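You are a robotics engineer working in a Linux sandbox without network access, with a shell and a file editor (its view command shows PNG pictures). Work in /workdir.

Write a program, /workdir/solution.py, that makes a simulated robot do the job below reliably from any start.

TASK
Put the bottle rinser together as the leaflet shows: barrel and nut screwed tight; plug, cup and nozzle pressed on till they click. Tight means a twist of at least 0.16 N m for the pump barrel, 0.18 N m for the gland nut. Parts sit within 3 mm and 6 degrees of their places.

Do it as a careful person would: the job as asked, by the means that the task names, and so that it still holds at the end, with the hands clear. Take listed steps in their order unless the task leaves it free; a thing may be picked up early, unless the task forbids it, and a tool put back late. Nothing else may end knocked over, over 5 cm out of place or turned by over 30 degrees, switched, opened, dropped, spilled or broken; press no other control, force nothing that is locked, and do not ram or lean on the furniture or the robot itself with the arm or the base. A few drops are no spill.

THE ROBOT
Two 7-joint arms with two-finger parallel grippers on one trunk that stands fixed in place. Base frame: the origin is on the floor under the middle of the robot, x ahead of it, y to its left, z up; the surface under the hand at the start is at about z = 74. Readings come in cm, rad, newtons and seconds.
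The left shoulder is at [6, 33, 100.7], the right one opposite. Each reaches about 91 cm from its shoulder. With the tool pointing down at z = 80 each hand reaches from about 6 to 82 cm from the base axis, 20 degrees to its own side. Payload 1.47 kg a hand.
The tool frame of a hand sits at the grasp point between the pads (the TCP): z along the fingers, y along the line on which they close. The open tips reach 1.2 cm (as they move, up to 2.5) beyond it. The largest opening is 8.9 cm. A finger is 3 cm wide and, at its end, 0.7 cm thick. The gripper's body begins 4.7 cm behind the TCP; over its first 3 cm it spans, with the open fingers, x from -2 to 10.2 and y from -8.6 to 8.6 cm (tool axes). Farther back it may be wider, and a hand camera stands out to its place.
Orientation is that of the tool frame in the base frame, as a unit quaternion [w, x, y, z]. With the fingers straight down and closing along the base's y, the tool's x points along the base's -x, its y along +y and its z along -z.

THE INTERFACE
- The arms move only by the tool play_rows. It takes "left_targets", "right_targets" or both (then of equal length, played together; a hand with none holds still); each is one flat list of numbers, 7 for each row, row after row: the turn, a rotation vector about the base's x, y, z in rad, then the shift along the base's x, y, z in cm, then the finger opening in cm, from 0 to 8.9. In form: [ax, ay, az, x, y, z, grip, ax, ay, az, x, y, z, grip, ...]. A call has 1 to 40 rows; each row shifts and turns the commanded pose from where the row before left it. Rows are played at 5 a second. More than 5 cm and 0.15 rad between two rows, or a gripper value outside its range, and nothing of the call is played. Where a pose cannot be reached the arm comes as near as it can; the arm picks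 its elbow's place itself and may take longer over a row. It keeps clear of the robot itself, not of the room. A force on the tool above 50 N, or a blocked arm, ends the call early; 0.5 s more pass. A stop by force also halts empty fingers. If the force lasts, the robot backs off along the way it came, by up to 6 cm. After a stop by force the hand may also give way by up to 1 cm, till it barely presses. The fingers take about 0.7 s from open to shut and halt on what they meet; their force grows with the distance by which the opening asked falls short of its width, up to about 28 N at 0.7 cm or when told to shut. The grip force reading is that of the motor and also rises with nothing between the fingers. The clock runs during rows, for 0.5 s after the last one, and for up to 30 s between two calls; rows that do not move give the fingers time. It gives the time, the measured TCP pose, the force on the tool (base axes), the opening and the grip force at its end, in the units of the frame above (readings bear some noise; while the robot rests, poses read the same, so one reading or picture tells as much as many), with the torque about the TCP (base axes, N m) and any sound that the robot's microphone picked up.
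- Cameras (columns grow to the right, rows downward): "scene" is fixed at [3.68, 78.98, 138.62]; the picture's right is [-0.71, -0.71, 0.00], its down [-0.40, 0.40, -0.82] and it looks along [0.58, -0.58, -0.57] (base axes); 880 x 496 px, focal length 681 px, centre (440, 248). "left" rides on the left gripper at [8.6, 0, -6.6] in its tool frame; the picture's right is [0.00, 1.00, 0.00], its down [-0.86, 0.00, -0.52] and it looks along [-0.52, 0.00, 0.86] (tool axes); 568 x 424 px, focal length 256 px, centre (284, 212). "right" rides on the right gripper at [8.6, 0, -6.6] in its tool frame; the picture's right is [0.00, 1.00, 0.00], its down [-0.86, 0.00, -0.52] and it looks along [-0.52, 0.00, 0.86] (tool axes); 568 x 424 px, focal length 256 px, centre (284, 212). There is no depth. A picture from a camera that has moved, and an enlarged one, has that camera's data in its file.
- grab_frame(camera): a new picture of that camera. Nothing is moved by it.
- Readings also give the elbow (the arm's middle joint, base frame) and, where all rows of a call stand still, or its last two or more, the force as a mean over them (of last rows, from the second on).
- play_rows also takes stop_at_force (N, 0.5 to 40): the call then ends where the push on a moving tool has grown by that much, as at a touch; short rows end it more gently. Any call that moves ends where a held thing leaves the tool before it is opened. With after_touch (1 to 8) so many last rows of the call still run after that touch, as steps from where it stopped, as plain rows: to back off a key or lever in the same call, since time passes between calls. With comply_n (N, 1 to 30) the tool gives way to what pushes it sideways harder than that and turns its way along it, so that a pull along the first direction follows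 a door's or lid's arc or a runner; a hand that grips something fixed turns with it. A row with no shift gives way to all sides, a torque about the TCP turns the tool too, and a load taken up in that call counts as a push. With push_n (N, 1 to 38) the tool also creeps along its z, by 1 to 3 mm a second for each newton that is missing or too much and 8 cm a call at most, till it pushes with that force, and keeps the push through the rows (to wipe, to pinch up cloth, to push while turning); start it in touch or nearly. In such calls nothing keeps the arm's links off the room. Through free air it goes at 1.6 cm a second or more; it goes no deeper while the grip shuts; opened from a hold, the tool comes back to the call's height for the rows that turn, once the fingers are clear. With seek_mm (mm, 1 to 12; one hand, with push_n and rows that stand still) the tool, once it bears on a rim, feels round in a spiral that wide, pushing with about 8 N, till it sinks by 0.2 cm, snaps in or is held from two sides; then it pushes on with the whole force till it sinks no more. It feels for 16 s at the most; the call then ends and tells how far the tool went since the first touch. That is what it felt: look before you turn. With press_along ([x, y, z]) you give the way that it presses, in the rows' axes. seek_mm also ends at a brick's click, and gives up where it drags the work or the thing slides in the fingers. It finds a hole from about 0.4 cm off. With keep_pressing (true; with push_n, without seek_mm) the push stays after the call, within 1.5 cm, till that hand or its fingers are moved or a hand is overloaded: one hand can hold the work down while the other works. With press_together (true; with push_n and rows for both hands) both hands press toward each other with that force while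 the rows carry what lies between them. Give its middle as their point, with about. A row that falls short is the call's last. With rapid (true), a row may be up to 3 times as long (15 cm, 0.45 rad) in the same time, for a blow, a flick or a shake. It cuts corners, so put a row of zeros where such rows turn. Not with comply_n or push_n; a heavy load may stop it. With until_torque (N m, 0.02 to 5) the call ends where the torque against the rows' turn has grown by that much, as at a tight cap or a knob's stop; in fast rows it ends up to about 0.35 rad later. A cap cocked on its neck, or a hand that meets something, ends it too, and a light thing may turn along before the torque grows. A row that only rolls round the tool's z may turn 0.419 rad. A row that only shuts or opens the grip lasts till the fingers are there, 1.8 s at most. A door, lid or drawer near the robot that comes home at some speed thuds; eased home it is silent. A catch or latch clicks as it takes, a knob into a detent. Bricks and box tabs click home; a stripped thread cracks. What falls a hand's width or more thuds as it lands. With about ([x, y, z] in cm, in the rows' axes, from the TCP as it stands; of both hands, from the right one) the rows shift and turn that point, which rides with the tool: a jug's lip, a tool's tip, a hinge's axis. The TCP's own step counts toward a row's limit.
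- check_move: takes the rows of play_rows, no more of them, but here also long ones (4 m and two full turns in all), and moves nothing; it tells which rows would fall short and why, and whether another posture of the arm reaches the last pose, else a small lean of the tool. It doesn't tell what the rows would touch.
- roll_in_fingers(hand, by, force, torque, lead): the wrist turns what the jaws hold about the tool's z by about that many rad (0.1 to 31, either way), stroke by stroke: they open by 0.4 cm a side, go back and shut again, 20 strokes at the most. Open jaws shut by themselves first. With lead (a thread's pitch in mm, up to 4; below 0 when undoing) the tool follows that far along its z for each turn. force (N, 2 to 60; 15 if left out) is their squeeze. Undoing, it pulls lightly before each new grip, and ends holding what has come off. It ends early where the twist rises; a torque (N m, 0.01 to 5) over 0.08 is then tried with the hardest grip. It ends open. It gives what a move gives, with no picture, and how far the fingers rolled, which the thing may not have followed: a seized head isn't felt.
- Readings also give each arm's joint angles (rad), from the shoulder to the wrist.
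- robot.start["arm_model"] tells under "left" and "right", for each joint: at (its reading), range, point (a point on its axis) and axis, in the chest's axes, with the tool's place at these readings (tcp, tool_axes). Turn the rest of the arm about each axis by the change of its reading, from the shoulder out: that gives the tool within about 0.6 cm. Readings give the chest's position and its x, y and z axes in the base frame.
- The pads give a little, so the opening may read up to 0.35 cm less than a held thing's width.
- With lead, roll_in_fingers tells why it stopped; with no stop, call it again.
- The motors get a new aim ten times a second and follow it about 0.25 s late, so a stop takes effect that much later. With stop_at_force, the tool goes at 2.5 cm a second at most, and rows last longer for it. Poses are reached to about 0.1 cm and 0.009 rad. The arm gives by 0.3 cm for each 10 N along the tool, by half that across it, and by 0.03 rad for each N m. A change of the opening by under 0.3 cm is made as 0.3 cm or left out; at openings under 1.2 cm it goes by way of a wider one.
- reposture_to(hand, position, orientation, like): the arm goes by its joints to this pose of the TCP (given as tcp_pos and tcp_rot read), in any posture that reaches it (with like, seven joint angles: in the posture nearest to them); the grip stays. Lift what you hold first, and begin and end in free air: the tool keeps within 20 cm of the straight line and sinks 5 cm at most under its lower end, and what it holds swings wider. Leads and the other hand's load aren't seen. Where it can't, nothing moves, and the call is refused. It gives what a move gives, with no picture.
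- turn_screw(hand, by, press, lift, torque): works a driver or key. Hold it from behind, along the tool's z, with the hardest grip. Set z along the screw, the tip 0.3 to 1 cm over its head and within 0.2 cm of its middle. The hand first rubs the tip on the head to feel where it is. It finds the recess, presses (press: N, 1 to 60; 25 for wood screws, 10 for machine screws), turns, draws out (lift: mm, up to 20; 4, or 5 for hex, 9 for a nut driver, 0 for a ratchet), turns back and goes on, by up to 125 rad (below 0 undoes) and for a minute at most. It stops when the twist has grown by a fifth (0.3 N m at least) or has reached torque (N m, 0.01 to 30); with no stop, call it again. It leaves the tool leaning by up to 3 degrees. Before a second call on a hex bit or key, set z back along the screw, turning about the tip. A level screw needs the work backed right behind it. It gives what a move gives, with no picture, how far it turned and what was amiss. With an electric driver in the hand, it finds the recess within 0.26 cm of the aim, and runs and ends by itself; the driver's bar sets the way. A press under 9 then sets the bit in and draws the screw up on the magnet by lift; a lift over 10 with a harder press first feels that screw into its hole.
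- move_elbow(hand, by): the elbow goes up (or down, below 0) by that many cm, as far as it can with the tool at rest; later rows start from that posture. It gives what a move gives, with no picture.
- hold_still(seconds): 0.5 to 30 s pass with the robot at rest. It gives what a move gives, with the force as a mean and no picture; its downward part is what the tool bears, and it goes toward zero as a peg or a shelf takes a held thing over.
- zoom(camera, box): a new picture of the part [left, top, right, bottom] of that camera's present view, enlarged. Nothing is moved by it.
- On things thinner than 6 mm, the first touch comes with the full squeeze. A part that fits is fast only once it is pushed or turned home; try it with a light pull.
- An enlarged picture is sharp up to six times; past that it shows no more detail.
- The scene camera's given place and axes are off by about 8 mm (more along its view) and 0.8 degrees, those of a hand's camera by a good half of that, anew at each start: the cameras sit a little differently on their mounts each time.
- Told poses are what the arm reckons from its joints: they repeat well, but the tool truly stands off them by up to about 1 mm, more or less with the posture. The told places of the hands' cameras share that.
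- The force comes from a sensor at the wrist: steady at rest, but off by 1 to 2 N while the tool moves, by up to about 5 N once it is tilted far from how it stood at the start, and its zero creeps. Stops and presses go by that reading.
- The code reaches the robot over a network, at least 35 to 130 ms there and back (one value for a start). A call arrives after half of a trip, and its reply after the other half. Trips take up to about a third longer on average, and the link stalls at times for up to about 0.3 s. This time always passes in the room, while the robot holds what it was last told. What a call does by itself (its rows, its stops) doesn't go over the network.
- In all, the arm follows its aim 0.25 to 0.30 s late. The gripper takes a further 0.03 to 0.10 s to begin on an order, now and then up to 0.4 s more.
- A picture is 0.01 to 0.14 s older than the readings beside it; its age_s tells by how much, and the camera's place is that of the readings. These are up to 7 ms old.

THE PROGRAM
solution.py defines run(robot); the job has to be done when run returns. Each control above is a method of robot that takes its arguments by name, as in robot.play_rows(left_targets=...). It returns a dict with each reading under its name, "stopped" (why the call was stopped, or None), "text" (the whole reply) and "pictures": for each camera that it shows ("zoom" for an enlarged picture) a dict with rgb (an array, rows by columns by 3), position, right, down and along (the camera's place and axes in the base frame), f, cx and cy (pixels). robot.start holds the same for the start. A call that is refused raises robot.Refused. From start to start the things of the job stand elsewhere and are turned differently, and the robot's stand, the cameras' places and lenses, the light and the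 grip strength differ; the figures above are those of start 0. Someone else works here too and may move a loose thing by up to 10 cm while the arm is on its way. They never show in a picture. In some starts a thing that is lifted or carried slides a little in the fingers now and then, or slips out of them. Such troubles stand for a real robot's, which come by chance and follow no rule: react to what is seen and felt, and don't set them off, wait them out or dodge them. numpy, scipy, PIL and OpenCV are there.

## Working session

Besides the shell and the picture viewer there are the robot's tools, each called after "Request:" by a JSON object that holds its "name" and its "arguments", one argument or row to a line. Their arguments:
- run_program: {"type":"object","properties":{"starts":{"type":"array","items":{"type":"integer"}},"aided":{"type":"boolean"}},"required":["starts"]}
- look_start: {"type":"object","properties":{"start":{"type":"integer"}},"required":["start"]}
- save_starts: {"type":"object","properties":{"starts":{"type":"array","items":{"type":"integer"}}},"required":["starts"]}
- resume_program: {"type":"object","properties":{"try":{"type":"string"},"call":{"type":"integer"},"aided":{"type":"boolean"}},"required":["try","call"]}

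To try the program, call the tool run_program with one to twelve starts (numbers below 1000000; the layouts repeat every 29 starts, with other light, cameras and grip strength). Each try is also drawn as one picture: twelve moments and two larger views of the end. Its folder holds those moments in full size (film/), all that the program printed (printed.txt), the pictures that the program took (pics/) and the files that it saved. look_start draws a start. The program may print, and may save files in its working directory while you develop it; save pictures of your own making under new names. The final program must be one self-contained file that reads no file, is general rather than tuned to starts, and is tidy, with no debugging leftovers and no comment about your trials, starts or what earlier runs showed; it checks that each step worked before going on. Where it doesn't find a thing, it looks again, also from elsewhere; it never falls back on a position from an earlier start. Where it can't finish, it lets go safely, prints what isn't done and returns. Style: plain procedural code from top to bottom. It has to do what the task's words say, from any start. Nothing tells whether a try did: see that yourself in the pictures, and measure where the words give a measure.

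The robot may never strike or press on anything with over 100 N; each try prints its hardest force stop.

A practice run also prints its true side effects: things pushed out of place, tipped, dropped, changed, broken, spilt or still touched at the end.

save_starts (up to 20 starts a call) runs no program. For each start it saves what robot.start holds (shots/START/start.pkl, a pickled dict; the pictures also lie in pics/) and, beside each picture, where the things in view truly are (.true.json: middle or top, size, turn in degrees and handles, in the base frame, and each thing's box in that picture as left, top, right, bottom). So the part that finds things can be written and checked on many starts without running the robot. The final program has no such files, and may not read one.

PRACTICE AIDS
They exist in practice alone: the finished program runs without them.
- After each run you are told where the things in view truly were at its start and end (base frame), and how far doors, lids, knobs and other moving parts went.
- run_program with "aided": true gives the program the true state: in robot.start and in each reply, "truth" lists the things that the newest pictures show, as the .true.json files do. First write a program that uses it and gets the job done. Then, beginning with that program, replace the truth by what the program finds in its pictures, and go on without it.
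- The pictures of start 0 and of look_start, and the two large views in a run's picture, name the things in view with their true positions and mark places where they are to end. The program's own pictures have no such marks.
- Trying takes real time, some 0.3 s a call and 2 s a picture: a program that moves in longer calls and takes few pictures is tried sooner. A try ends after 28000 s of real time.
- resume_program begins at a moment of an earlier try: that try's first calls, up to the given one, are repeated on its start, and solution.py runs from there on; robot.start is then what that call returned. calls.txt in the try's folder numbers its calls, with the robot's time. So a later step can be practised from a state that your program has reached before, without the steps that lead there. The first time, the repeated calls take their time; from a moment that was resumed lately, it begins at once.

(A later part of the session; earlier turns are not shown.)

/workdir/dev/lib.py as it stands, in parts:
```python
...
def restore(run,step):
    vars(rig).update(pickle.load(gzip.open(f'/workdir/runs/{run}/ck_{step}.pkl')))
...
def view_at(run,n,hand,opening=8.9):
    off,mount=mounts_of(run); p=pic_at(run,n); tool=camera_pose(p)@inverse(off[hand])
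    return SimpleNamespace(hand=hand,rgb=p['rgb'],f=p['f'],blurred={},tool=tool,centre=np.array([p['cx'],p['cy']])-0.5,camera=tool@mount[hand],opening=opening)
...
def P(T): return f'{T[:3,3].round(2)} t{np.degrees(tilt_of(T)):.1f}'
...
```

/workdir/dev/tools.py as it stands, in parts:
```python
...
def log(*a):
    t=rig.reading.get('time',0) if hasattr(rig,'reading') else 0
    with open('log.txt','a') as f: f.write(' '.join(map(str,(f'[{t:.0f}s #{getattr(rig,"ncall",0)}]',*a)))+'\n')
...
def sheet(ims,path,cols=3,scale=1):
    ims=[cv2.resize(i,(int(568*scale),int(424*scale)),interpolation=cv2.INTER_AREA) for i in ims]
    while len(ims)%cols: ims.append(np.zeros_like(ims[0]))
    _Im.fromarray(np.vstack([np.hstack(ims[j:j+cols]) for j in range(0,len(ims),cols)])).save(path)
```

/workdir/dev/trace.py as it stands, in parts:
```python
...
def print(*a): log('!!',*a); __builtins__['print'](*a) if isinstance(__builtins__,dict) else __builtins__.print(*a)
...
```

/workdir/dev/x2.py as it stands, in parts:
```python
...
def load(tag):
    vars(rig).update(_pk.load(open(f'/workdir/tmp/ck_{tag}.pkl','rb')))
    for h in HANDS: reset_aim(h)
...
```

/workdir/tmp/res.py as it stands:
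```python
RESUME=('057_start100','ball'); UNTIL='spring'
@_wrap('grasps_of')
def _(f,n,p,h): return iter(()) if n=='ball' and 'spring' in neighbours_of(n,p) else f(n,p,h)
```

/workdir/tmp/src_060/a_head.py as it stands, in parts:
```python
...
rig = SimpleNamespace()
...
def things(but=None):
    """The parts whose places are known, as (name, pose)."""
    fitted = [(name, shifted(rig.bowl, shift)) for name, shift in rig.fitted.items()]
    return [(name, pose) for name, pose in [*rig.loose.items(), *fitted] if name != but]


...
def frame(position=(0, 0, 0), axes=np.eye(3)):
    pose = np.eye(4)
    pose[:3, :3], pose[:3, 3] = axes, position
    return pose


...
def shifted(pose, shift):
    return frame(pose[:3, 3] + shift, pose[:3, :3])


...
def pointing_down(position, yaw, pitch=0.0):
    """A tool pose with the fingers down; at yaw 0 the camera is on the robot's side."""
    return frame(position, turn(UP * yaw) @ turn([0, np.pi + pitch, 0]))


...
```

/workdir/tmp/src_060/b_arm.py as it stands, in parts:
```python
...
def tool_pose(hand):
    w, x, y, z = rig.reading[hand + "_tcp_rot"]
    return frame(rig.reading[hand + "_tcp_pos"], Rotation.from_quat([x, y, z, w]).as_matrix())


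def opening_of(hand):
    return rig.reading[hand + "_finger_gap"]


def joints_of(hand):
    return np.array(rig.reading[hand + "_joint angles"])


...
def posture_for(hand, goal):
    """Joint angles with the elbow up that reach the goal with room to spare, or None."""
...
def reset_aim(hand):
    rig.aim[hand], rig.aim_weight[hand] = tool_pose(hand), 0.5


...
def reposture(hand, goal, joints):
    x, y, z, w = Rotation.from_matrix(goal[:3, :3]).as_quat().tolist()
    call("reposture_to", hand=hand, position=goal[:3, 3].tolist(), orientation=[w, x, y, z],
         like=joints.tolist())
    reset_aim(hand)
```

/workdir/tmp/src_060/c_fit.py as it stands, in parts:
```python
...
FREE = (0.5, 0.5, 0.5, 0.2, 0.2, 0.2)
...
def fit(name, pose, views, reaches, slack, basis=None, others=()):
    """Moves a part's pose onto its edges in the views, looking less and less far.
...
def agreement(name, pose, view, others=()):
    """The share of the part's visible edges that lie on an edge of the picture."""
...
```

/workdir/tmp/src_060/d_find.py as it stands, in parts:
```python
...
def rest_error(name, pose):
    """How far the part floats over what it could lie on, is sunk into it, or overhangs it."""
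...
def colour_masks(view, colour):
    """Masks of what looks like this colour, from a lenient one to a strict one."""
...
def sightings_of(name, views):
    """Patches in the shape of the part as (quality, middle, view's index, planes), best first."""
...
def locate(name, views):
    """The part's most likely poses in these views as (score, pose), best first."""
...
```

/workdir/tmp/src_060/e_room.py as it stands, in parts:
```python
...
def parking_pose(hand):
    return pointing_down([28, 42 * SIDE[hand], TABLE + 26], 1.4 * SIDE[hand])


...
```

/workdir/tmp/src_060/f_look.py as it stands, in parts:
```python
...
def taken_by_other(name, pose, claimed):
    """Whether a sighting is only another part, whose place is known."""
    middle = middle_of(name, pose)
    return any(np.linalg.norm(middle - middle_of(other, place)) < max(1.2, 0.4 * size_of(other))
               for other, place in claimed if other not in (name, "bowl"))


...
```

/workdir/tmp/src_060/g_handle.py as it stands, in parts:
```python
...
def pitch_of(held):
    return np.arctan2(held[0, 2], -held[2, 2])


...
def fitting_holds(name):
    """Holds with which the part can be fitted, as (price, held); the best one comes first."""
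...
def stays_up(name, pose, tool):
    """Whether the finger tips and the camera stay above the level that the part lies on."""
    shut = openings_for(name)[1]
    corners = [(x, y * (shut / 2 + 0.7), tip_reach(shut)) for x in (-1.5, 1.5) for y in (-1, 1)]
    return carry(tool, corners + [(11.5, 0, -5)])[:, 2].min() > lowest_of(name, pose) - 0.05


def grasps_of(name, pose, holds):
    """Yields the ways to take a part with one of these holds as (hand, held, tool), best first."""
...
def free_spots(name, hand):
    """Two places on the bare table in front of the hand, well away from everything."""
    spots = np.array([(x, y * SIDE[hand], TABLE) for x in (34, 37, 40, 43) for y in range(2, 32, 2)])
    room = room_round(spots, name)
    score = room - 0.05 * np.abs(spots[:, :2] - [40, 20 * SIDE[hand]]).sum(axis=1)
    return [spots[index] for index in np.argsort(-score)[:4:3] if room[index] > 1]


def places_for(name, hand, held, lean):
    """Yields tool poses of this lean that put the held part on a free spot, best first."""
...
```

View /workdir/tmp/a.png

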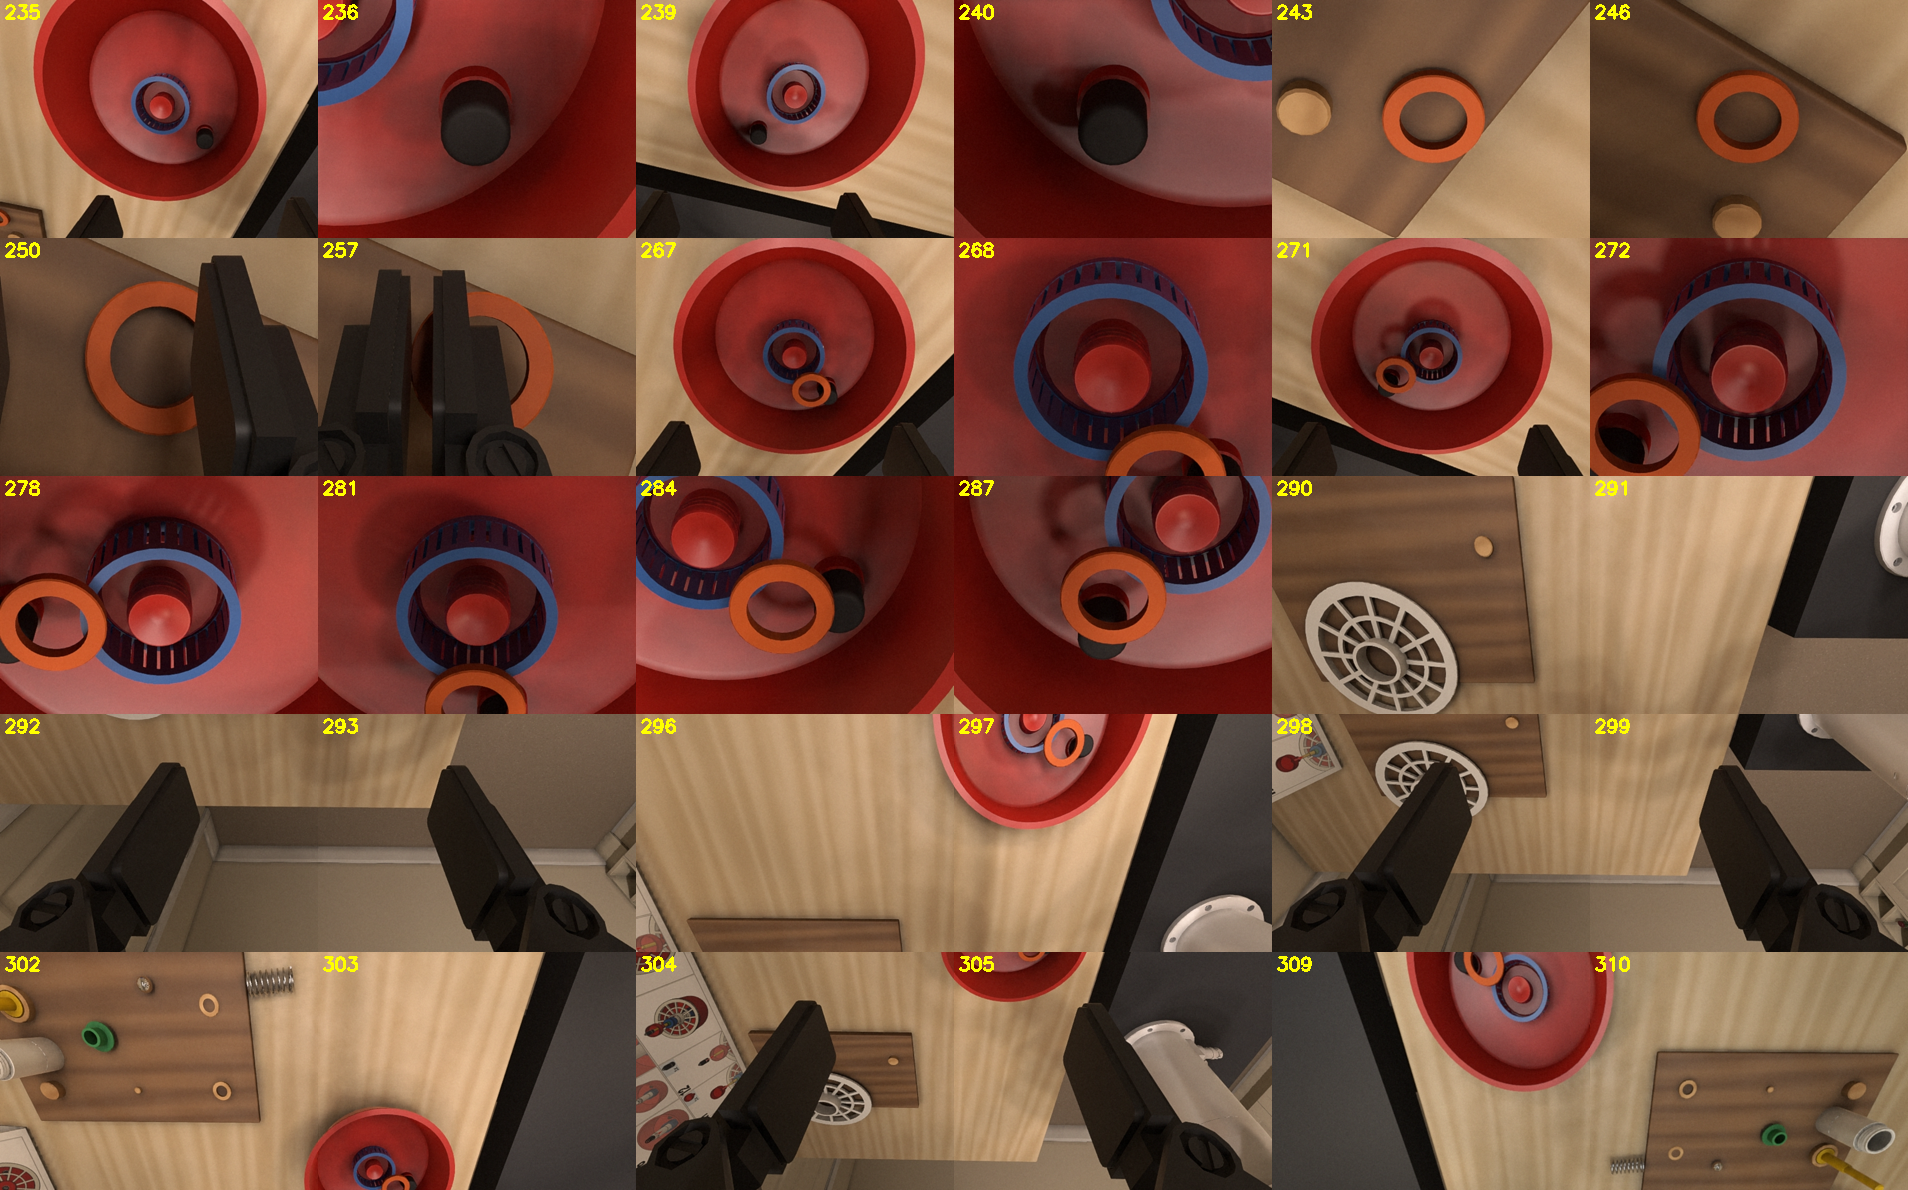

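```bash
cd /workdir && cat src/b_arm.py; grep -h "held seal" runs/04[2-7]*/log.txt | awk '{print $6}' | sort -n | uniq -c | tr '\n' ' '; grep -l "found no way" runs/0[3-6]*/printed.txt
```

```text
# ---------------------------------------------------------------- arms

def call(control, **arguments):
    reply = getattr(rig.robot, control)(**arguments)
    rig.reading.update(reply)
    rig.clicks += "snap" in reply["text"]
    return reply


def tool_pose(hand):
    w, x, y, z = rig.reading[hand + "_tcp_rot"]
    return frame(rig.reading[hand + "_tcp_pos"], Rotation.from_quat([x, y, z, w]).as_matrix())


def opening_of(hand):
    return rig.reading[hand + "_finger_gap"]


def joints_of(hand):
    return np.array(rig.reading[hand + "_joint angles"])


def shoulder_of(hand):
    return carry(rig.chest, rig.arms[hand]["point"][0])


def arm_pose(hand, joints):
    """The tool's pose, and a point on and the direction of each joint's axis."""
    arm = rig.arms[hand]
    axes, origin = rig.chest[:3, :3], rig.chest[:3, 3]
    points, directions = [], []
    for point, axis, change in zip(arm["point"], arm["axis"], joints - arm["at"]):
        points.append(origin + axes @ point)
        directions.append(axes @ axis)
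        axes = axes @ turn(axis * change)
        origin = points[-1] - axes @ point
    tool = frame(origin + axes @ arm["tcp"], axes @ arm["tool_axes"].T)
    return tool, np.array(points), np.array(directions)


def flange_of(hand, tool):
    """The way from the shoulder to the wrist."""
    return tool[:3, 3] - 24.7 * tool[:3, 2] - shoulder_of(hand)


def within_reach(hand, tool):
    return np.linalg.norm(flange_of(hand, tool)) < 73


def posture_for(hand, goal):
    """Joint angles with the elbow up that reach the goal with room to spare, or None."""
    arm = rig.arms[hand]
    sense = np.sign(arm["axis"][0][2])
    flange = flange_of(hand, goal)
    if not within_reach(hand, goal):
        return None
    joints = np.array([sense * np.arctan2(flange[1], flange[0]), 0.4, 0, 1.6, 0, 1.1, 0])
    axes = arm_pose(hand, joints)[0][:3, :3]
    joints[6] = sense * np.arctan2(goal[:3, 0] @ axes[:, 1], goal[:3, 0] @ axes[:, 0])
    for _ in range(30):
        tool, points, directions = arm_pose(hand, joints)
        error = np.r_[goal[:3, 3] - tool[:3, 3], 20 * turn_vector(goal[:3, :3] @ tool[:3, :3].T)]
        if np.abs(error).max() < 0.02:
            break
        slopes = np.r_[np.cross(directions, tool[:3, 3] - points).T, 20 * directions.T]
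        eased = slopes * [1, 1, 0.02, 1, 0.2, 1, 1]
        step = eased.T @ np.linalg.solve(slopes @ eased.T + 0.1 * np.eye(6), error)
        joints += step * min(1, 0.4 / max(np.abs(step).max(), 1e-9))
    else:
        return None
    joints[6] = (joints[6] + np.pi) % (2 * np.pi) - np.pi
    spare = np.minimum(joints - arm["range"][:, 0], arm["range"][:, 1] - joints)
    if spare.min() < 0.15 or joints[3] < 0.7 or abs(joints[4]) > 1.9:
        return None
    return joints


def difference(pose, other):
    """The turn and the shift that take the other pose to this one."""
    return np.r_[turn_vector(pose[:3, :3] @ other[:3, :3].T), pose[:3, 3] - other[:3, 3]]


def after_row(pose, row):
    return frame(pose[:3, 3] + row[3:6], turn(row[:3]) @ pose[:3, :3])


def rows_through(hand, poses, step):
    rows, last = [], rig.aim[hand]
    for pose in poses:
        change = difference(pose, last)
        count = max(np.linalg.norm(change[3:]) / step, np.linalg.norm(change[:3]) / 0.14, 1)
        count = int(np.ceil(count))
        rows += [np.r_[change / count, rig.grip[hand]]] * count
        last = pose
    return rows


def reset_aim(hand):
    rig.aim[hand], rig.aim_weight[hand] = tool_pose(hand), 0.5


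def play(hand, rows, **options):
    """Plays rows of one hand and keeps track of the pose that the arm aims at."""
    for first in range(0, len(rows), 40):
        batch = rows[first:first + 40]
        reply = call("play_rows", **{hand + "_targets": np.ravel(batch).tolist()}, **options)
        for row in batch:
            rig.aim[hand] = after_row(rig.aim[hand], row)
        off = np.linalg.norm(difference(tool_pose(hand), rig.aim[hand]) * np.repeat([15, 1], 3))
        if reply["stopped"] or "push_n" in options or off > 0.7:
            reset_aim(hand)
        if reply["stopped"]:
            break
    return reply


def move(hand, goal, step=3.5, **options):
    return play(hand, rows_through(hand, [goal], step), **options)


def rest(hand, seconds=0.5):
    """Lets the arm settle; gives the force on the tool. The readings refine the arm's aim."""
    force = np.array(call("hold_still", seconds=seconds)[hand + "_mean force"])
    rig.aim_weight[hand] = min(rig.aim_weight[hand] + 1, 4)
    off = difference(tool_pose(hand), rig.aim[hand])
    rig.aim[hand] = after_row(rig.aim[hand], off / rig.aim_weight[hand])
    return force


def still_rows(hand, count):
    return [np.r_[np.zeros(6), rig.grip[hand]]] * count


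def set_grip(hand, opening):
    rig.grip[hand] = float(np.clip(opening, 0, OPEN))
    return play(hand, still_rows(hand, 2))


def reposture(hand, goal, joints):
    x, y, z, w = Rotation.from_matrix(goal[:3, :3]).as_quat().tolist()
    call("reposture_to", hand=hand, position=goal[:3, 3].tolist(), orientation=[w, x, y, z],
         like=joints.tolist())
    reset_aim(hand)
      4 0.54       6 0.55       8 0.56       4 0.59       8 0.61       2 0.63      10 0.64       2 0.65 runs/034_start11/printed.txt
runs/037_start11/printed.txt
runs/037_start7/printed.txt
runs/039_start31/printed.txt
runs/046_start27/printed.txt
runs/060_start128/printed.txt
```

```bash
cd /workdir && grep -n "^def " src/d_find.py src/c_fit.py; sed -n '/^def floor_under/,/^def /p' src/*.py; sed -n '/^def sightings_of/,$p' src/d_find.py | head -230
```

```text
src/d_find.py:4:def polygons_of(view, clouds):
src/d_find.py:13:def corners_of(box):
src/d_find.py:17:def finger_mask(view):
src/d_find.py:23:def plan_view(views, level):
src/d_find.py:37:def find_rectangle(plan, size, level, sides, taken=()):
src/d_find.py:56:def find_furniture(views):
src/d_find.py:89:def cells_of(points):
src/d_find.py:95:def paint(heights, corners, height):
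src/d_find.py:99:def floor_under(points):
src/d_find.py:108:def rest_error(name, pose):
src/d_find.py:119:def scale_of(view):
src/d_find.py:125:def colour_masks(view, colour):
src/d_find.py:150:def disc(radius):
src/d_find.py:154:def speckle_in(view, kind=cv2.MORPH_TOPHAT):
src/d_find.py:162:def outlines_in(view, colour, covered):
src/d_find.py:183:def extent_of(name, axes, normals):
src/d_find.py:192:def axes_to_try(name, count):
src/d_find.py:200:def fit_outline(name, planes, axes, floor=TABLE + 0.6, firmness=0.02):
src/d_find.py:217:def pose_from(name, middle, axis):
src/d_find.py:221:def covered_in(view, name):
src/d_find.py:231:def on_table(point):
src/d_find.py:237:def sightings_of(name, views):
src/d_find.py:249:def in_sight(view, point, share=0.48):
src/d_find.py:254:def ball_places(views):
src/d_find.py:282:def best_pose(name, planes, views, presence):
src/d_find.py:317:def locate(name, views):
src/c_fit.py:4:def camera_pose(picture):
src/c_fit.py:9:def view_of(hand, picture):
src/c_fit.py:17:def project(view, points):
src/c_fit.py:22:def zoom_on(hand, middle, radius):
src/c_fit.py:33:def blurred(view, sigma):
src/c_fit.py:40:def log_colours(view, sigma, dark=4):
src/c_fit.py:44:def sample(image, pixels):
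src/c_fit.py:58:def behind_section(section, points, eye):
src/c_fit.py:78:def behind_parts(parts, points, eye):
src/c_fit.py:89:def behind_fingers(view, points, margin=0.05):
src/c_fit.py:98:def section_edges(section, eye):
src/c_fit.py:125:def line_edges(corners):
src/c_fit.py:130:def part_edges(name, eye):
src/c_fit.py:150:def edges_in(view, name, pose, others=()):
src/c_fit.py:162:def match_edges(view, points, directions, reach):
src/c_fit.py:191:def robust_step(slopes, misses, strengths, reach, slack, so_far):
src/c_fit.py:201:def motion_slopes(points, ways, basis):
src/c_fit.py:206:def nudge(change):
src/c_fit.py:210:def fit(name, pose, views, reaches, slack, basis=None, others=()):
src/c_fit.py:232:def agreement(name, pose, view, others=()):
def floor_under(points):
    """The height of what a thing would lie on at these places."""
    floor = rig.ground[cells_of(points)]
    if "bowl" in rig.fitted:
        inside = np.linalg.norm(points[..., :2] - rig.bowl[:2, 3], axis=-1) < 8
        floor = np.where(inside, TABLE + (6.4 if "grid" in rig.fitted else 0.8), floor)
    return floor


def rest_error(name, pose):
def sightings_of(name, views):
    """Patches in the shape of the part as (quality, middle, view's index, planes), best first."""
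    found, axes = [], axes_to_try(name, 150)
    for index, view in enumerate(views):
        for planes in outlines_in(view, COLOURS[name], covered_in(view, name)):
            if fit_outline(name, planes, axes[::12])[1].max() > 0.1:
                middles, quality = fit_outline(name, planes, axes)
                found.append((quality.max(), middles[quality.argmax()], index, planes))
    found = [s for s in found if s[0] > 0.25 and on_table(s[1])]
    return sorted(found, key=lambda s: -s[0])


def in_sight(view, point, share=0.48):
    pixel = project(view, point) / view.rgb.shape[1::-1]
    return (abs(pixel - 0.5) < share).all() and not behind_fingers(view, point[None], 0.2)[0]


def ball_places(views):
    """Small pale and glittering spots as (score, pose), best first."""
    points = np.stack(np.meshgrid(np.arange(24, 88, 0.15), np.arange(-55, 65, 0.15), [0],
                                  indexing="ij"), axis=-1)[:, :, 0]
    floor = cv2.morphologyEx(floor_under(points), cv2.MORPH_OPEN, disc(8))
    points[..., 2] = floor + 0.95
    total, count = np.zeros((2,) + floor.shape)
    for view in views:
        picture = log_colours(view, 1)
        free = np.pad(1 - covered_in(view, "ball")[1:-1, 1:-1], 1).astype(np.float32)
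        pale = np.clip(picture[..., 2] - picture[..., 0], -0.8, 0)
        pale, glitter, free = np.moveaxis(sample(np.dstack([pale, speckle_in(view), free]),
                                                 project(view, points)), 2, 0)
        paler = cv2.GaussianBlur((pale - np.median(pale[free > 0])) * free, (0, 0), 10)
        on_cloth = cv2.dilate(paler, np.ones((41, 41))) > 0.15
        pale, glitter = (cv2.morphologyEx(cv2.GaussianBlur(layer, (0, 0), 1.6), cv2.MORPH_TOPHAT, disc(6))
                         for layer in (pale, glitter))
        free = cv2.erode(free, disc(1))
        total += np.tanh(3.2 * np.sqrt(pale * glitter)) * free * np.where(on_cloth, 0.5, 1)
        count += free
    score, found = total / np.maximum(count, 1.5), []
    for _ in range(5):
        best = np.unravel_index(score.argmax(), score.shape)
        found.append((score[best], frame([*points[best][:2], floor[best]])))
        cv2.circle(score, (int(best[1]), int(best[0])), 12, 0, -1)
    return found


def best_pose(name, planes, views, presence):
    """The pose that best explains the planes and the views' edges, as (score, pose)."""
    axes, options = axes_to_try(name, 3000), []
    middles, quality = fit_outline(name, planes, axes)
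    left = quality * (quality > 0.6 * quality.max())
    while left.max() > 0 and len(options) < 4:
        best = left.argmax()
        left *= axes @ axes[best] < 0.9
        options.append((quality[best], pose_from(name, middles[best], axes[best]), FREE))
    for floor in np.unique(floor_under(middles[quality.argmax()] + CIRCLE))[:3]:
        for chosen in (axes[:1], -axes[:1], np.r_[CIRCLE, CIRCLE @ turn(UP * np.pi / 32)]):
            middles, quality = fit_outline(name, planes, chosen, floor, 1e4)
            best = quality.argmax()
            if quality[best] > 0.4 * options[0][0] and chosen[best, 2] > axes[-1, 2] - 0.01:
                options.append((quality[best], pose_from(name, middles[best], chosen[best]), SETTLED))
    if name == "barrel":
        # Its wall takes on the colour of the table, so that only its top may be in the outline.
        quality, pose, _ = options[0]
        top = max(pose[:3, 3], carry(pose, UP * height_of(name)), key=lambda end: end[2])
        for foot in top + np.r_[[0 * UP], 0.8 * CIRCLE[::6]]:
            pose = frame([*foot[:2], np.median(floor_under(foot + 2.6 * CIRCLE))])
            options.append((quality, fit(name, pose, views, (0.6,), ON_TABLE), SETTLED))
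    results = []
    for quality, pose, slack in options:
        score = quality * presence
        if name != "spring":
            pose = fit(name, pose, views, (0.25, 0.12, 0.06), slack)
            score = 0.3 * score + 0.7 * np.mean([agreement(name, pose, view) for view in views])
        score *= 0.3 + 0.7 * np.mean([in_sight(view, middle_of(name, pose), 0.5) for view in views])
        score *= 1 - 0.4 * min(rest_error(name, pose), 0.7) - 0.08 * (pose[2, 2] < -0.7)
        score *= 1.05 if slack == SETTLED else 0.8 if name == "spring" and tilt_of(pose) < 0.2 else 1
        results.append((score, pose))
    return max(results, key=lambda result: result[0])


def locate(name, views):
    """The part's most likely poses in these views as (score, pose), best first."""
    if name == "ball":
        return ball_places(views)
    sightings, used, results = sightings_of(name, views), set(), []

    def showing(seed):
        """The sightings whose patches cover the middle of this one, which comes first."""
        return [seed] + [k for k, (*_, planes) in enumerate(sightings)
                         if (planes[:, :3] @ sightings[seed][1] - planes[:, 3]).max() < 0.4]

    for seed in range(len(sightings)):
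        if seed in used or len(results) == 4:
            continue
        alike = [k for k in showing(seed) if sightings[k][2] == sightings[seed][2]]
        near = max(map(showing, alike[:6]), key=lambda some: len({sightings[k][2] for k in some}))
        used.update(alike + near)
        spot, group = sightings[near[0]][1], dict(sightings[k][2:] for k in reversed(near))
        seeing = [view for index, view in enumerate(views) if index in group or in_sight(view, spot)]
        presence = len(group) / max(len(seeing), 2)
        results.append(best_pose(name, np.concatenate(list(group.values())), seeing, presence))
    return sorted(results, key=lambda result: -result[0])
```

```bash
cd /workdir && for r in 034_start11 037_start11 037_start7 039_start31; do echo "## $r"; grep -B5 -A5 "found no way" runs/$r/log.txt | sed 's/   */ /g' | cut -c1-190 | head -24; done; sed -n '/^def rest_error/,/^def /p;/^def covered_in/,/^def sightings_of/p' src/d_find.py; echo "UNTIL='seal'" > tmp/res.py; ./mk.sh dev/tools.py dev/trace.py tmp/res.py
```

```text
## 034_start11
[1232s #853] == press_on cup cpu 82
[1252s #861] posture left [0.6 1.2 -0.9 0.7 1.1 1.1 2.5] planned [0.3 1.1 0.0 0.8 0.2 0.9 2.7] off [0.00 -0.00 0.00 -0.02 0.04 0.00]
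[1257s #864] play_rows left {} [81.96 7.23 89.02] left hand out of reach, approached as far as the arm can: row 15 (row 15: the arm is stretched; short by 0.2 cm and 0.14 rad)
[1258s #865] play_rows left {} [81.69 7.15 89.05] left hand out of reach, approached as far as the arm can: row 4 (row 4: the arm is stretched; short by 0.2 cm and 0.087 rad)
[1260s #866] play_rows left {} [81.51 7.20 91.29] left hand out of reach, approached as far as the arm can: row 2 (row 2: the arm is stretched; short by 2.2 cm and 0.0 rad)
[1260s #867] !! it found no way there; nothing moved
[1260s #868] play_rows left {} [81.37 7.27 92.12] left hand out of reach, approached as far as the arm can: row 1 (row 1: the arm is stretched; short by 1.0 cm and 0.0 rad)
[1261s #869] play_rows left {} [81.25 7.36 93.75] left hand out of reach, approached as far as the arm can: row 2 (row 2: the arm is stretched; short by 1.7 cm and 0.0 rad)
[1280s #876] !! no hand can look at the cup
[1312s #892] look cup None scores [0.21 0.15]
[1337s #923] !! the bowl is not in sight
## 037_start11
[756s #514] == lay_in plunger cpu 35
[769s #520] look plunger [78.58 -9.15 75.00] t0.0 err[-0.02 0.05 0.04] tt0 scores [0.70]
[769s #520] take plunger right pitch 0.25 lean 14 roll -0 clear 0.60 [-1.93 0.00 8.44]
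[772s #521] play_rows right {} [77.04 -14.40 90.31] right hand out of reach, approached as far as the arm can: row 9 (row 9: the arm is stretched; short by 0.7 cm and 0.122 rad)
[772s #522] play_rows right {} [76.97 -14.51 91.43] right hand out of reach, approached as far as the arm can: row 1 (row 1: the arm is stretched; short by 1.2 cm and 0.0 rad)
[772s #523] !! it found no way there; nothing moved
[789s #532] look plunger [78.56 -9.16 75.00] t0.0 err[-0.04 0.04 0.04] tt0 scores [0.70]
[789s #532] take plunger right pitch 0.25 lean 14 roll 0 clear 0.60 [-1.93 0.00 8.44]
[804s #542] held plunger gap 0.87 28.1 moved [-0.01 -0.00 -0.01] 0.0deg agree [0.63 0.41 0.33 0.29 0.31 0.32 0.19]
[811s #546] held plunger gap 0.87 28.1 moved [0.00 0.00 0.00] 0.0deg agree [0.69 0.45 0.39 0.34 0.35 0.36 0.24]
[811s #547] hover plunger bowl moved [-0.01 0.01] 0.74
## 037_start7
[874s #609] posture right [0.4 1.1 -0.8 0.9 1.2 1.4 1.5] planned [0.1 0.9 0.0 0.9 0.4 1.2 1.7] off [-0.00 0.00 0.00 -0.12 -0.07 -0.08]
[875s #611] look plunger [78.47 -9.01 75.00] t0.0 err[-0.03 -0.01 0.04] tt0 scores [0.72]
[875s #611] take plunger right pitch 0.25 lean 14 roll 0 clear 0.60 [-1.93 0.00 8.44]
[878s #612] play_rows right {} [77.49 -14.54 89.62] right hand out of reach, approached as far as the arm can: row 11 (row 11: the arm is stretched; short by 0.6 cm and 0.105 rad)
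[879s #613] play_rows right {} [77.25 -14.60 90.58] right hand out of reach, approached as far as the arm can: row 1 (row 1: the arm is stretched; short by 1.1 cm and 0.0 rad)
[879s #614] !! it found no way there; nothing moved
[895s #623] look plunger [78.46 -9.02 75.00] t0.0 err[-0.04 -0.02 0.04] tt0 scores [0.73]
[895s #623] take plunger right pitch 0.25 lean 14 roll -0 clear 0.60 [-1.93 0.00 8.44]
[909s #633] held plunger gap 0.88 27.6 moved [-0.02 0.01 -0.02] 0.0deg agree [0.57 0.40 0.30 0.27 0.30 0.29 0.20]
[917s #637] held plunger gap 0.88 27.3 moved [-0.01 0.01 -0.01] 0.0deg agree [0.69 0.47 0.39 0.38 0.38 0.35 0.27]
[917s #638] hover plunger bowl moved [0.00 0.01] 0.73
## 039_start31
[262s #174] == press_on plug cpu 26
[274s #181] look plug [48.03 -16.16 74.90] t90.0 err[0.01 0.07 -0.00] tt90 scores [0.48 0.11]
[274s #181] take plug right pitch -0.62 lean 54 roll 0 clear 0.60 [0.22 0.00 3.50]
[284s #184] reposture_to right {} [46.09 -17.11 100.02] 
[296s #194] held plug gap 1.77 28.2 moved [-0.02 0.00 -0.01] 0.0deg agree [0.52 0.25 0.32 0.39 0.52 0.46 0.30 0.17 0.17 0.17 0.15 0.28 0.29]
[304s #198] !! it found no way there; nothing moved
[314s #202] held plug gap 1.77 28.0 moved [0.02 0.01 0.02] -0.0deg agree [0.55 0.10 0.17 0.25 0.12 0.11 0.13 0.08 0.08 0.08 0.08 0.38 0.33]
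[318s #204] play_rows right {'stop_at_force': 2.5} [40.90 -18.52 77.08] stopped in row 5 (right hand): touch; the commanded pose now lies on the row's line, as far along as the tool got
[322s #208] put down plug [40.00 -20.07 74.00] t0.1 low 74.00
[334s #216] look plug [39.97 -20.12 74.00] t0.0 err[-0.03 -0.02 -0.02] tt0 scores [0.47]
[334s #216] take plug right pitch -0.00 lean 0 roll 0 clear 0.60 [0.00 0.00 3.50]
def rest_error(name, pose):
    """How far the part floats over what it could lie on, is sunk into it, or overhangs it."""
    points = carry(pose, surface_of(name, 0.08 * size_of(name)))
    gaps = points[:, 2] - floor_under(points + 0.2 * CIRCLE[::8, None])
    bearing = points[gaps.min(axis=0) < max(gaps.min(), 0) + 0.2] - middle_of(name, pose)
    overhang = (bearing @ CIRCLE.T).min(axis=0).max() - 0.15 * size_of(name)
    return max(gaps.min(), -gaps.max(axis=0).min(), overhang, 0)


# ---------------------------------------------------------------- finding the parts

def scale_of(view):
def covered_in(view, name):
    """Where the fingers, or things that could be taken for the part, are in the picture."""
    clouds = [carry(rig.leaflet, LEAFLET)] if COLOURS[name] in ("white", "steel") else []
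    if name == "ball":
        clouds += [(carry(pose, surface_of(other, 0.5)) + 0.25 * CIRCLE[::8, None]).reshape(-1, 3)
                   for other, pose in things("ball")
                   if other != "bowl" and unit(pose[:3, 3] - view.camera[:3, 3]) @ view.camera[:3, 2] > 0.4]
    return finger_mask(view) | polygons_of(view, clouds)


def on_table(point):
    """Whether a part could be there; the leaflet shows pictures of all of them."""
    ahead, aside, _ = carry(inverse(rig.leaflet), point)
    return 20 < point[0] < 95 and abs(point[1]) < 75 and (ahead < -0.6 or abs(aside) > 24)


def sightings_of(name, views):
```

Request:
{"name": "run_program", "arguments": {
  "starts": [128],
  "aided": true
}}

```text
start 128: the program ran to its end; ended at 386 s after 265 calls; force stops 0; side effects: none; picture: runs/061_start128/film.png
truly, at the start (base frame, cm): rinser bowl middle [56.5, 17.7, 77.0], turned 179.0 degrees; strainer ring middle [48.5, 52.7, 75.8], turned 53.0 degrees; seal ring middle [55.3, 32.5, 75.2], turned -59.0 degrees; valve ball middle [59.4, -10.7, 75.7], turned 130.0 degrees; spring middle [47.0, -11.0, 75.0], turned -85.0 degrees; plunger middle [73.5, -9.0, 79.7], turned 90.0 degrees; guide bush middle [65.6, -6.1, 76.1], turned -17.0 degrees; drip grid middle [68.0, 48.9, 76.2], turned -95.0 degrees; drain plug middle [54.6, -5.1, 76.2], turned -60.0 degrees; pump barrel middle [72.7, -4.3, 78.7], turned -53.0 degrees; gland nut middle [61.2, -19.4, 75.8], turned -123.0 degrees; bottle cup middle [78.5, -18.2, 75.8], turned -44.0 degrees; spray nozzle middle [51.3, -16.7, 76.3], turned 86.0 degrees; grid board middle [64.0, 41.5, 74.8], turned -90.0 degrees; pump board middle [63.5, -9.0, 75.2], turned -90.0 degrees
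truly, at the end (base frame, cm): rinser bowl middle [34.8, 9.1, 77.0], turned 178.0 degrees; strainer ring middle [34.9, 9.0, 76.0], turned 14.0 degrees; seal ring middle [34.9, 9.1, 75.6], turned -60.0 degrees; valve ball middle [59.4, -10.7, 75.7], turned 130.0 degrees; spring middle [47.0, -11.0, 75.0], turned -85.0 degrees; plunger middle [73.5, -9.0, 79.7], turned 90.0 degrees; guide bush middle [65.6, -6.1, 76.1], turned -17.0 degrees; drip grid middle [68.0, 48.9, 76.2], turned -95.0 degrees; drain plug middle [29.9, 11.3, 76.1], turned -49.0 degrees; pump barrel middle [72.7, -4.3, 78.7], turned -53.0 degrees; gland nut middle [61.2, -19.4, 75.8], turned -123.0 degrees; bottle cup middle [78.5, -18.2, 75.8], turned -44.0 degrees; spray nozzle middle [51.3, -16.7, 76.3], turned 86.0 degrees; muslin middle [35.0, -53.3, 75.9], its own corners [[25.5, -57.3, 74.1], [29.8, -50.0, 74.1], [40.3, -50.8, 74.1], [34.4, -60.4, 74.2]], 23% lying open; blue glass cloth middle [52.6, -55.7, 76.0], its own corners [[52.3, -56.0, 74.1], [57.0, -44.0, 75.8], [57.8, -48.5, 77.1], [42.7, -61.3, 74.1]], 22% lying open; grid board middle [64.0, 41.5, 74.8], turned -90.0 degrees
The rinser is together.
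```

```bash
cd /workdir && grep -A40 "== press_on plug" runs/061_start128/log.txt | sed 's/   */ /g' | cut -c1-200; cat > tmp/s4.py <<'E'
exec(open('/workdir/dev/lib.py').read())
M=mounts_of('061_start128')
def mounts_of(run): return M
restore('061_start128','seal'); print(P(rig.bowl),rig.fitted,rig.working)
R='060_start128'
for c in (250,257,267): v=view_at(R,c,'left'); print(c,v.tool.round(2))
for cs in ((278,281),(284,287)):
    V=[view_at(R,c,'left') for c in cs]
    for s,p in locate('seal',V): print(cs,round(s,2),P(p),round(rest_error('seal',p),2),taken_by_other('seal',p,things('seal')),[round(agreement('seal',p,v),2) for v in V])
pose=frame([31.8,11.2,77.25]); rig.loose['seal']=pose
print('grasps',len(list(islice(grasps_of('seal',pose,fitting_holds('seal')),10))))
del rig.loose['seal']
for pr,h in fitting_holds('seal'):
    l=pointing_down((0,0,0),0,pitch_of(h)); print(stays_up('seal',l@h,l),free_spots('seal','left'),len(list(islice(places_for('seal','left',h,pitch_of(h)),5))))
E
python3 tmp/s4.py
```

```text
[272s #173] == press_on plug cpu 27
[281s #179] look plug [54.59 -5.09 75.00] t0.0 err[-0.01 0.01 -0.02] tt0 scores [0.37 0.17 0.16]
[281s #179] take plug left pitch -0.00 lean 0 roll -0 clear 0.60 [0.00 0.00 3.50]
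[293s #189] held plug gap 1.8 27.6 moved [-0.01 0.00 -0.00] 2.3deg agree [0.49 0.12 0.13 0.11 0.11 0.11 0.11 0.11 0.11 0.12 0.57 0.34 0.52]
[299s #194] held plug gap 1.8 27.9 moved [-0.00 -0.00 -0.00] 0.0deg agree [0.47 0.14 0.15 0.12 0.12 0.12 0.12 0.13 0.13 0.14 0.32 0.42]
[299s #195] hover plug bowl moved [-0.00 0.02] 0.78
[299s #196] guide plug [0.02 0.02] [0.78 0.25 0.77 0.78 0.77 0.18]
[307s #201] play_rows left {'stop_at_force': 3} [29.88 11.16 79.14] stopped in row 4 (left hand): touch; the commanded pose now lies on the row's line, as far along as the tool got
[308s #202] enter plug [0. 0.] True [-0.04 -0.03 1.59] t0.4 F [0.6 0.1 0.7]
[312s #205] play_rows left {'push_n': 17} [29.88 11.15 78.37] heard: snap
[318s #210] press True -0.66
[325s #215] posture left [0.6 -0.4 0.1 2.7 0.1 0.9 0.8] planned [0.7 -0.4 0.0 2.7 -0.0 0.9 0.9] off [0.00 0.00 -0.00 -0.18 0.15 -0.36]
[330s #222] inspect plug [0.02 0.04 0.96] t1.6 [0.57 0.56] true [-4.9 2.2 0.9]
[330s #222] == lay_in_seal seal cpu 29
[339s #228] look seal [55.28 32.50 75.00] t0.0 err[-0.02 0.00 0.05] tt0 scores [0.85]
[339s #228] take seal left pitch 0.75 lean 43 roll -0 clear 0.60 [-1.55 -1.46 2.56]
[342s #229] posture left [1.3 0.7 -1.0 2.3 -0.4 0.4 1.8] planned [0.3 0.4 -0.0 2.2 -1.1 0.8 2.3] off [-0.00 -0.00 0.00 -0.03 0.08 -0.08]
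[351s #238] held seal gap 0.65 27.1 moved [0.10 -0.01 -0.13] 0.0deg agree [0.58 0.17 0.17 0.23 0.27 0.15]
[357s #243] held seal gap 0.65 27.3 moved [0.01 0.01 -0.11] -0.0deg agree [0.62 0.24 0.30 0.64 0.28 0.23]
[357s #244] hover seal bowl moved [0.02 -0.04] 0.76
[366s #251] play_rows left {'stop_at_force': 3} [35.87 7.94 80.05] stopped in row 2 (left hand): touch; the commanded pose now lies on the row's line, as far along as the tool got
[367s #252] enter seal [0. 0.] True [-0.03 0.01 3.44] t0.2 F [0.6 0.3 0.7]
[379s #263] inspect seal [0.08 -0.06 1.42] t0.7 [0.69 0.68] true [0.1 0.0 1.3]
[379s #263] == park left cpu 32
[384s #264] posture left [1.1 -1.5 -0.7 2.5 -0.8 2.0 -1.1] planned [-0.4 -0.9 0.0 2.6 -0.0 1.4 -2.1] off [-0.00 -0.00 0.00 -0.08 -0.07 0.00]
[386s #265] reposture_to left {} [28.00 41.99 99.95] 
[386s #265] !! The rinser is together.
[386s #265] END cpu 32
[34.85  9.13 74.  ] t0.0 {'bowl': array([0., 0., 0.]), 'strainer': array([ 0.052, -0.023,  0.799]), 'plug': array([-4.942,  2.144,  0.961])} left
250 [[ 0.29 -0.92  0.26 56.21]
 [-0.67 -0.39 -0.63 33.61]
 [ 0.68  0.01 -0.73 80.36]
 [ 0.    0.    0.    1.  ]]
257 [[ 0.29 -0.92  0.27 56.17]
 [-0.67 -0.39 -0.63 33.58]
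 [ 0.68 -0.   -0.73 80.45]
 [ 0.    0.    0.    1.  ]]
267 [[ 0.48 -0.88 -0.   34.86]
 [-0.88 -0.48  0.    8.59]
 [-0.   -0.   -1.   89.01]
 [ 0.    0.    0.    1.  ]]
(278, 281) 0.28 [31.53 10.69 76.6 ] t90.0 0.0 False [0.29, 0.2]
(284, 287) 0.28 [31.62 11.29 77.31] t64.1 0.89 False [0.44, 0.17]
grasps 10
True [array([40., 26., 74.]), array([37., 26., 74.])] 5
True [array([40., 26., 74.]), array([37., 26., 74.])] 5
True [array([40., 26., 74.]), array([37., 26., 74.])] 5
True [array([40., 26., 74.]), array([37., 26., 74.])] 5
```

```bash
cd /workdir && cat > tmp/res.py <<'E'
def run(robot):
    vars(rig).update(_pk.load(__import__('gzip').open('/workdir/runs/061_start128/ck_seal.pkl'))); rig.robot=robot
    rig.reading=dict(robot.start); h='left'; reset_aim(h); rig.grip[h]=0; rig.working=h; rig.mishaps=0
    log('now',tool_pose(h).round(2),joints_of(h),opening_of(h),'planned',posture_for(h,tool_pose(h)),'range',rig.arms[h]['range'].T)
    now=tool_pose(h)
    def attempt(label,pose,j):
        try: reposture(h,pose,j); log(label,'ok',joints_of(h),opening_of(h)); return True
        except robot.Refused as e: log(label,'refused',e)
    attempt('same',now,posture_for(h,now))
    attempt('park',parking_pose(h),posture_for(h,parking_pose(h)))
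E
./mk.sh dev/tools.py dev/trace.py tmp/res.py
cat >> tmp/s4.py <<'E'
h=shifted(fitting_holds('seal')[2][1],[0.10,-0.01,-0.13]); l=pointing_down((0,0,0),0,pitch_of(h)); print('refitted hold',stays_up('seal',l@h,l),len(list(islice(places_for('seal','left',h,pitch_of(h)),5))))
ims=[]
for c in (278,281,284,287):
    v=view_at(R,c,'left'); ims.append(v.rgb)
    for m in list(colour_masks(v,'orange'))[:2]: ims.append(np.dstack([(m>0).astype(np.uint8)*255]*3))
    print(c,[(round(s[0],2),s[1].round(1)) for s in sightings_of('seal',[v])], round(agreement('seal',fit('seal',pose,[v],(.25,.12,.06),FREE),v),2))
sheet(ims,'/workdir/tmp/a.png',6,0.5)
E
python3 tmp/s4.py | tail -5; sed -n '/^def scale_of/,/^def pose_from/p' src/d_find.py
```

```text
refitted hold False 0
278 [(np.float64(0.82), array([31.5, 10.7, 76.7])), (np.float64(0.82), array([31.5, 10.7, 76.7]))] 0.83
281 [(np.float64(0.74), array([31.2, 11.4, 76.7])), (np.float64(0.74), array([31.2, 11.4, 76.7]))] 0.79
284 [(np.float64(0.87), array([31.6, 11.4, 76.9])), (np.float64(0.86), array([31.6, 11.4, 76.9]))] 0.8
287 [(np.float64(0.96), array([31.6, 11. , 77.2])), (np.float64(0.96), array([31.6, 11. , 77.2]))] 0.84
def scale_of(view):
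    """About how many pixels a cm takes on the table."""
    ray = view.camera[:3, :3] @ np.r_[(view.rgb.shape[1::-1] - 2 * view.centre) / 2 / view.f, 1]
    return view.f * -ray[2] / (view.camera[2, 3] - TABLE - 2)


def colour_masks(view, colour):
    """Masks of what looks like this colour, from a lenient one to a strict one."""
    picture = log_colours(view, scale_of(view) / 40)
    red, blue = picture[..., 0] - picture[..., 1], picture[..., 2] - picture[..., 1]
    if colour == "red":
        return [(red > 0.3) & (red + blue > level) for level in (0.25, 0.5)]
    if colour == "orange":
        return [(red > level) & (red + blue < 0.35) & (2 * red + blue > 0) for level in (0.48, 0.56)]
    if colour == "yellow":
        return [(blue < level) & (red > 0) & (red < 0.55) for level in (-0.65, -0.9)]
    if colour == "green":
        return [(red < level) & (blue < 0) for level in (0.0, -0.15)]
    if colour == "blue":
        return [(blue > level) & (blue > red + level) for level in (-0.12, -0.03, 0.08)]
    if colour == "black":
        return [(picture.max(axis=2) < np.log(level)) & (abs(red + blue) < 0.25) & (blue < 0.1)
                for level in (80, 64, 50, 40, 31)]
    if colour == "white":
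        pale = blue - red
        plain = (abs(red + blue) < 0.2) & (pale < 0)
        return [plain & (pale > level) for level in np.median(pale) + np.arange(-0.03, 0.3, 0.04)]
    speckles = speckle_in(view), speckle_in(view, cv2.MORPH_BLACKHAT)
    return [speckle > level for speckle in speckles for level in (0.07, 0.12, 0.2, 0.33)]


def disc(radius):
    return cv2.getStructuringElement(cv2.MORPH_ELLIPSE, (2 * int(radius) + 3,) * 2)


def speckle_in(view, kind=cv2.MORPH_TOPHAT):
    """How much the picture glitters round each pixel, as bright steel does."""
    scale = scale_of(view)
    grey = log_colours(view, scale / 45, 10)[..., 1]
    glints = cv2.morphologyEx(grey, kind, disc(0.12 * scale))
    return cv2.morphologyEx(glints, cv2.MORPH_CLOSE, disc(0.2 * scale))


def outlines_in(view, colour, covered):
    """Each patch of the colour as the planes through the eye that touch it from all sides.

    A plane is (normal, offset, weight); it weighs little where something cuts the patch off.
    """
    cut = cv2.dilate(np.pad(covered[1:-1, 1:-1], 1, constant_values=1), np.ones((7, 7)))
    sides = np.array([heading(a)[:2] for a in np.arange(24) * np.pi / 12])
    speck = disc((0.1 if colour == "steel" else 0.04) * scale_of(view))
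    outlines = []
    for mask in colour_masks(view, colour):
        mask = cv2.morphologyEx((mask & (covered == 0)).astype(np.uint8), cv2.MORPH_OPEN, speck)
        for contour in cv2.findContours(mask, cv2.RETR_LIST, cv2.CHAIN_APPROX_SIMPLE)[0]:
            if cv2.contourArea(contour, True) < -(0.4 * scale_of(view)) ** 2:
                touch = contour[(contour[:, 0] @ sides.T).argmax(axis=0), 0]
                offsets = ((touch - view.centre) * sides).sum(axis=1) + 0.5
                normals = unit(np.c_[sides, -offsets / view.f]) @ view.camera[:3, :3].T
                weights = np.where(cut[touch[:, 1], touch[:, 0]], 1e-3, 1.0)
                outlines.append(np.c_[normals, normals @ view.camera[:3, 3], weights])
    return outlines


def extent_of(name, axes, normals):
    """How far a part with each of these axes reaches from its middle along each normal."""
    section = SECTIONS[name] if name != "grid" else np.r_[SECTIONS[name], SECTIONS["hub"]]
    radii, heights = cv2.convexHull(section.astype(np.float32))[:, 0].T
    cosines = (axes @ normals.T)[..., None]
    return (cosines * (heights - height_of(name) / 2)
            + np.sqrt(np.maximum(1 - cosines ** 2, 0)) * radii).max(axis=2)


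def axes_to_try(name, count):
    """Axes spread evenly over all the ways that the part may lie; the first is upright."""
    lowest = {"bowl": 1, "grid": 0.9, "seal": 0, "strainer": 0, "spring": 0}.get(name, -1)
    rises = np.linspace(1, lowest, int(count * (1 - lowest) / 2) + 1)
    angles, flat = 2.39996 * np.arange(len(rises)), np.sqrt(1 - rises ** 2)
    return np.c_[flat * np.cos(angles), flat * np.sin(angles), rises]


def fit_outline(name, planes, axes, floor=TABLE + 0.6, firmness=0.02):
    """For each axis, where the part's middle lies within the planes, and how well it fits."""
    planes = np.r_[planes, [[0, 0, -1, -floor, firmness]]]
    normals, weights = planes[:, :3], planes[:, 4]
    wanted = planes[:, 3] - extent_of(name, axes, normals)
    tolerance = 0.07 + 0.025 * size_of(name)
    trust = np.ones_like(wanted)
    for width in (8, 4, 2, 1.5):
        weighted = (trust * weights)[:, None] * normals.T
        middles = np.linalg.solve(weighted @ normals, weighted @ wanted[..., None])[..., 0]
        misses = (middles @ normals.T - wanted) / tolerance
        trust = 1 / (1 + (misses / width) ** 2) ** 2
        trust[:, -1] = 1
    quality = (1 / (1 + misses[:, :-1] ** 2)) @ weights[:-1] / (0.3 + 0.7 * weights[:-1]).sum()
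    return middles, quality / (1 + (misses[:, -1] * tolerance / 2.5) ** 4)


def pose_from(name, middle, axis):
```

Request:
{"name": "resume_program", "arguments": {
  "try": "060_start128",
  "call": 260,
  "aided": true
}}

```text
start 128: the program ran to its end; ended at 404 s after 2 calls; force stops 0; side effects: ri seal is still touched; picture: runs/062_start128/film.png
truly, at the start (base frame, cm): rinser bowl middle [56.5, 17.7, 77.0], turned 179.0 degrees; strainer ring middle [48.5, 52.7, 75.8], turned 53.0 degrees; seal ring middle [55.3, 32.5, 75.2], turned -59.0 degrees; valve ball middle [59.4, -10.7, 75.7], turned 130.0 degrees; spring middle [47.0, -11.0, 75.0], turned -85.0 degrees; plunger middle [73.5, -9.0, 79.7], turned 90.0 degrees; guide bush middle [65.6, -6.1, 76.1], turned -17.0 degrees; drip grid middle [68.0, 48.9, 76.2], turned -95.0 degrees; drain plug middle [54.6, -5.1, 76.2], turned -60.0 degrees; pump barrel middle [72.7, -4.3, 78.7], turned -53.0 degrees; gland nut middle [61.2, -19.4, 75.8], turned -123.0 degrees; bottle cup middle [78.5, -18.2, 75.8], turned -44.0 degrees; spray nozzle middle [51.3, -16.7, 76.3], turned 86.0 degrees; grid board middle [64.0, 41.5, 74.8], turned -90.0 degrees; pump board middle [63.5, -9.0, 75.2], turned -90.0 degrees
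truly, at the end (base frame, cm): rinser bowl middle [34.7, 9.1, 77.0], turned 178.0 degrees; strainer ring middle [34.8, 9.1, 76.0], turned 18.0 degrees; seal ring middle [26.7, 43.6, 97.8], turned -94.0 degrees; valve ball middle [59.4, -10.7, 75.7], turned 130.0 degrees; spring middle [47.0, -11.0, 75.0], turned -85.0 degrees; plunger middle [73.5, -9.0, 79.7], turned 90.0 degrees; guide bush middle [65.6, -6.1, 76.1], turned -17.0 degrees; drip grid middle [68.0, 48.9, 76.2], turned -95.0 degrees; drain plug middle [29.8, 11.3, 76.0], turned -49.0 degrees; pump barrel middle [72.7, -4.3, 78.7], turned -53.0 degrees; gland nut middle [61.2, -19.4, 75.8], turned -123.0 degrees; bottle cup middle [78.5, -18.2, 75.8], turned -44.0 degrees; spray nozzle middle [51.3, -16.7, 76.3], turned 86.0 degrees; muslin middle [35.0, -53.3, 75.9], its own corners [[25.5, -57.3, 74.1], [29.8, -50.0, 74.1], [40.3, -50.8, 74.1], [34.4, -60.4, 74.2]], 23% lying open; blue glass cloth middle [52.6, -55.7, 76.0], its own corners [[52.3, -56.0, 74.1], [57.0, -44.0, 75.8], [57.8, -48.5, 77.1], [42.7, -61.3, 74.1]], 22% lying open; grid board middle [64.0, 41.5, 74.8], turned -90.0 degrees
```

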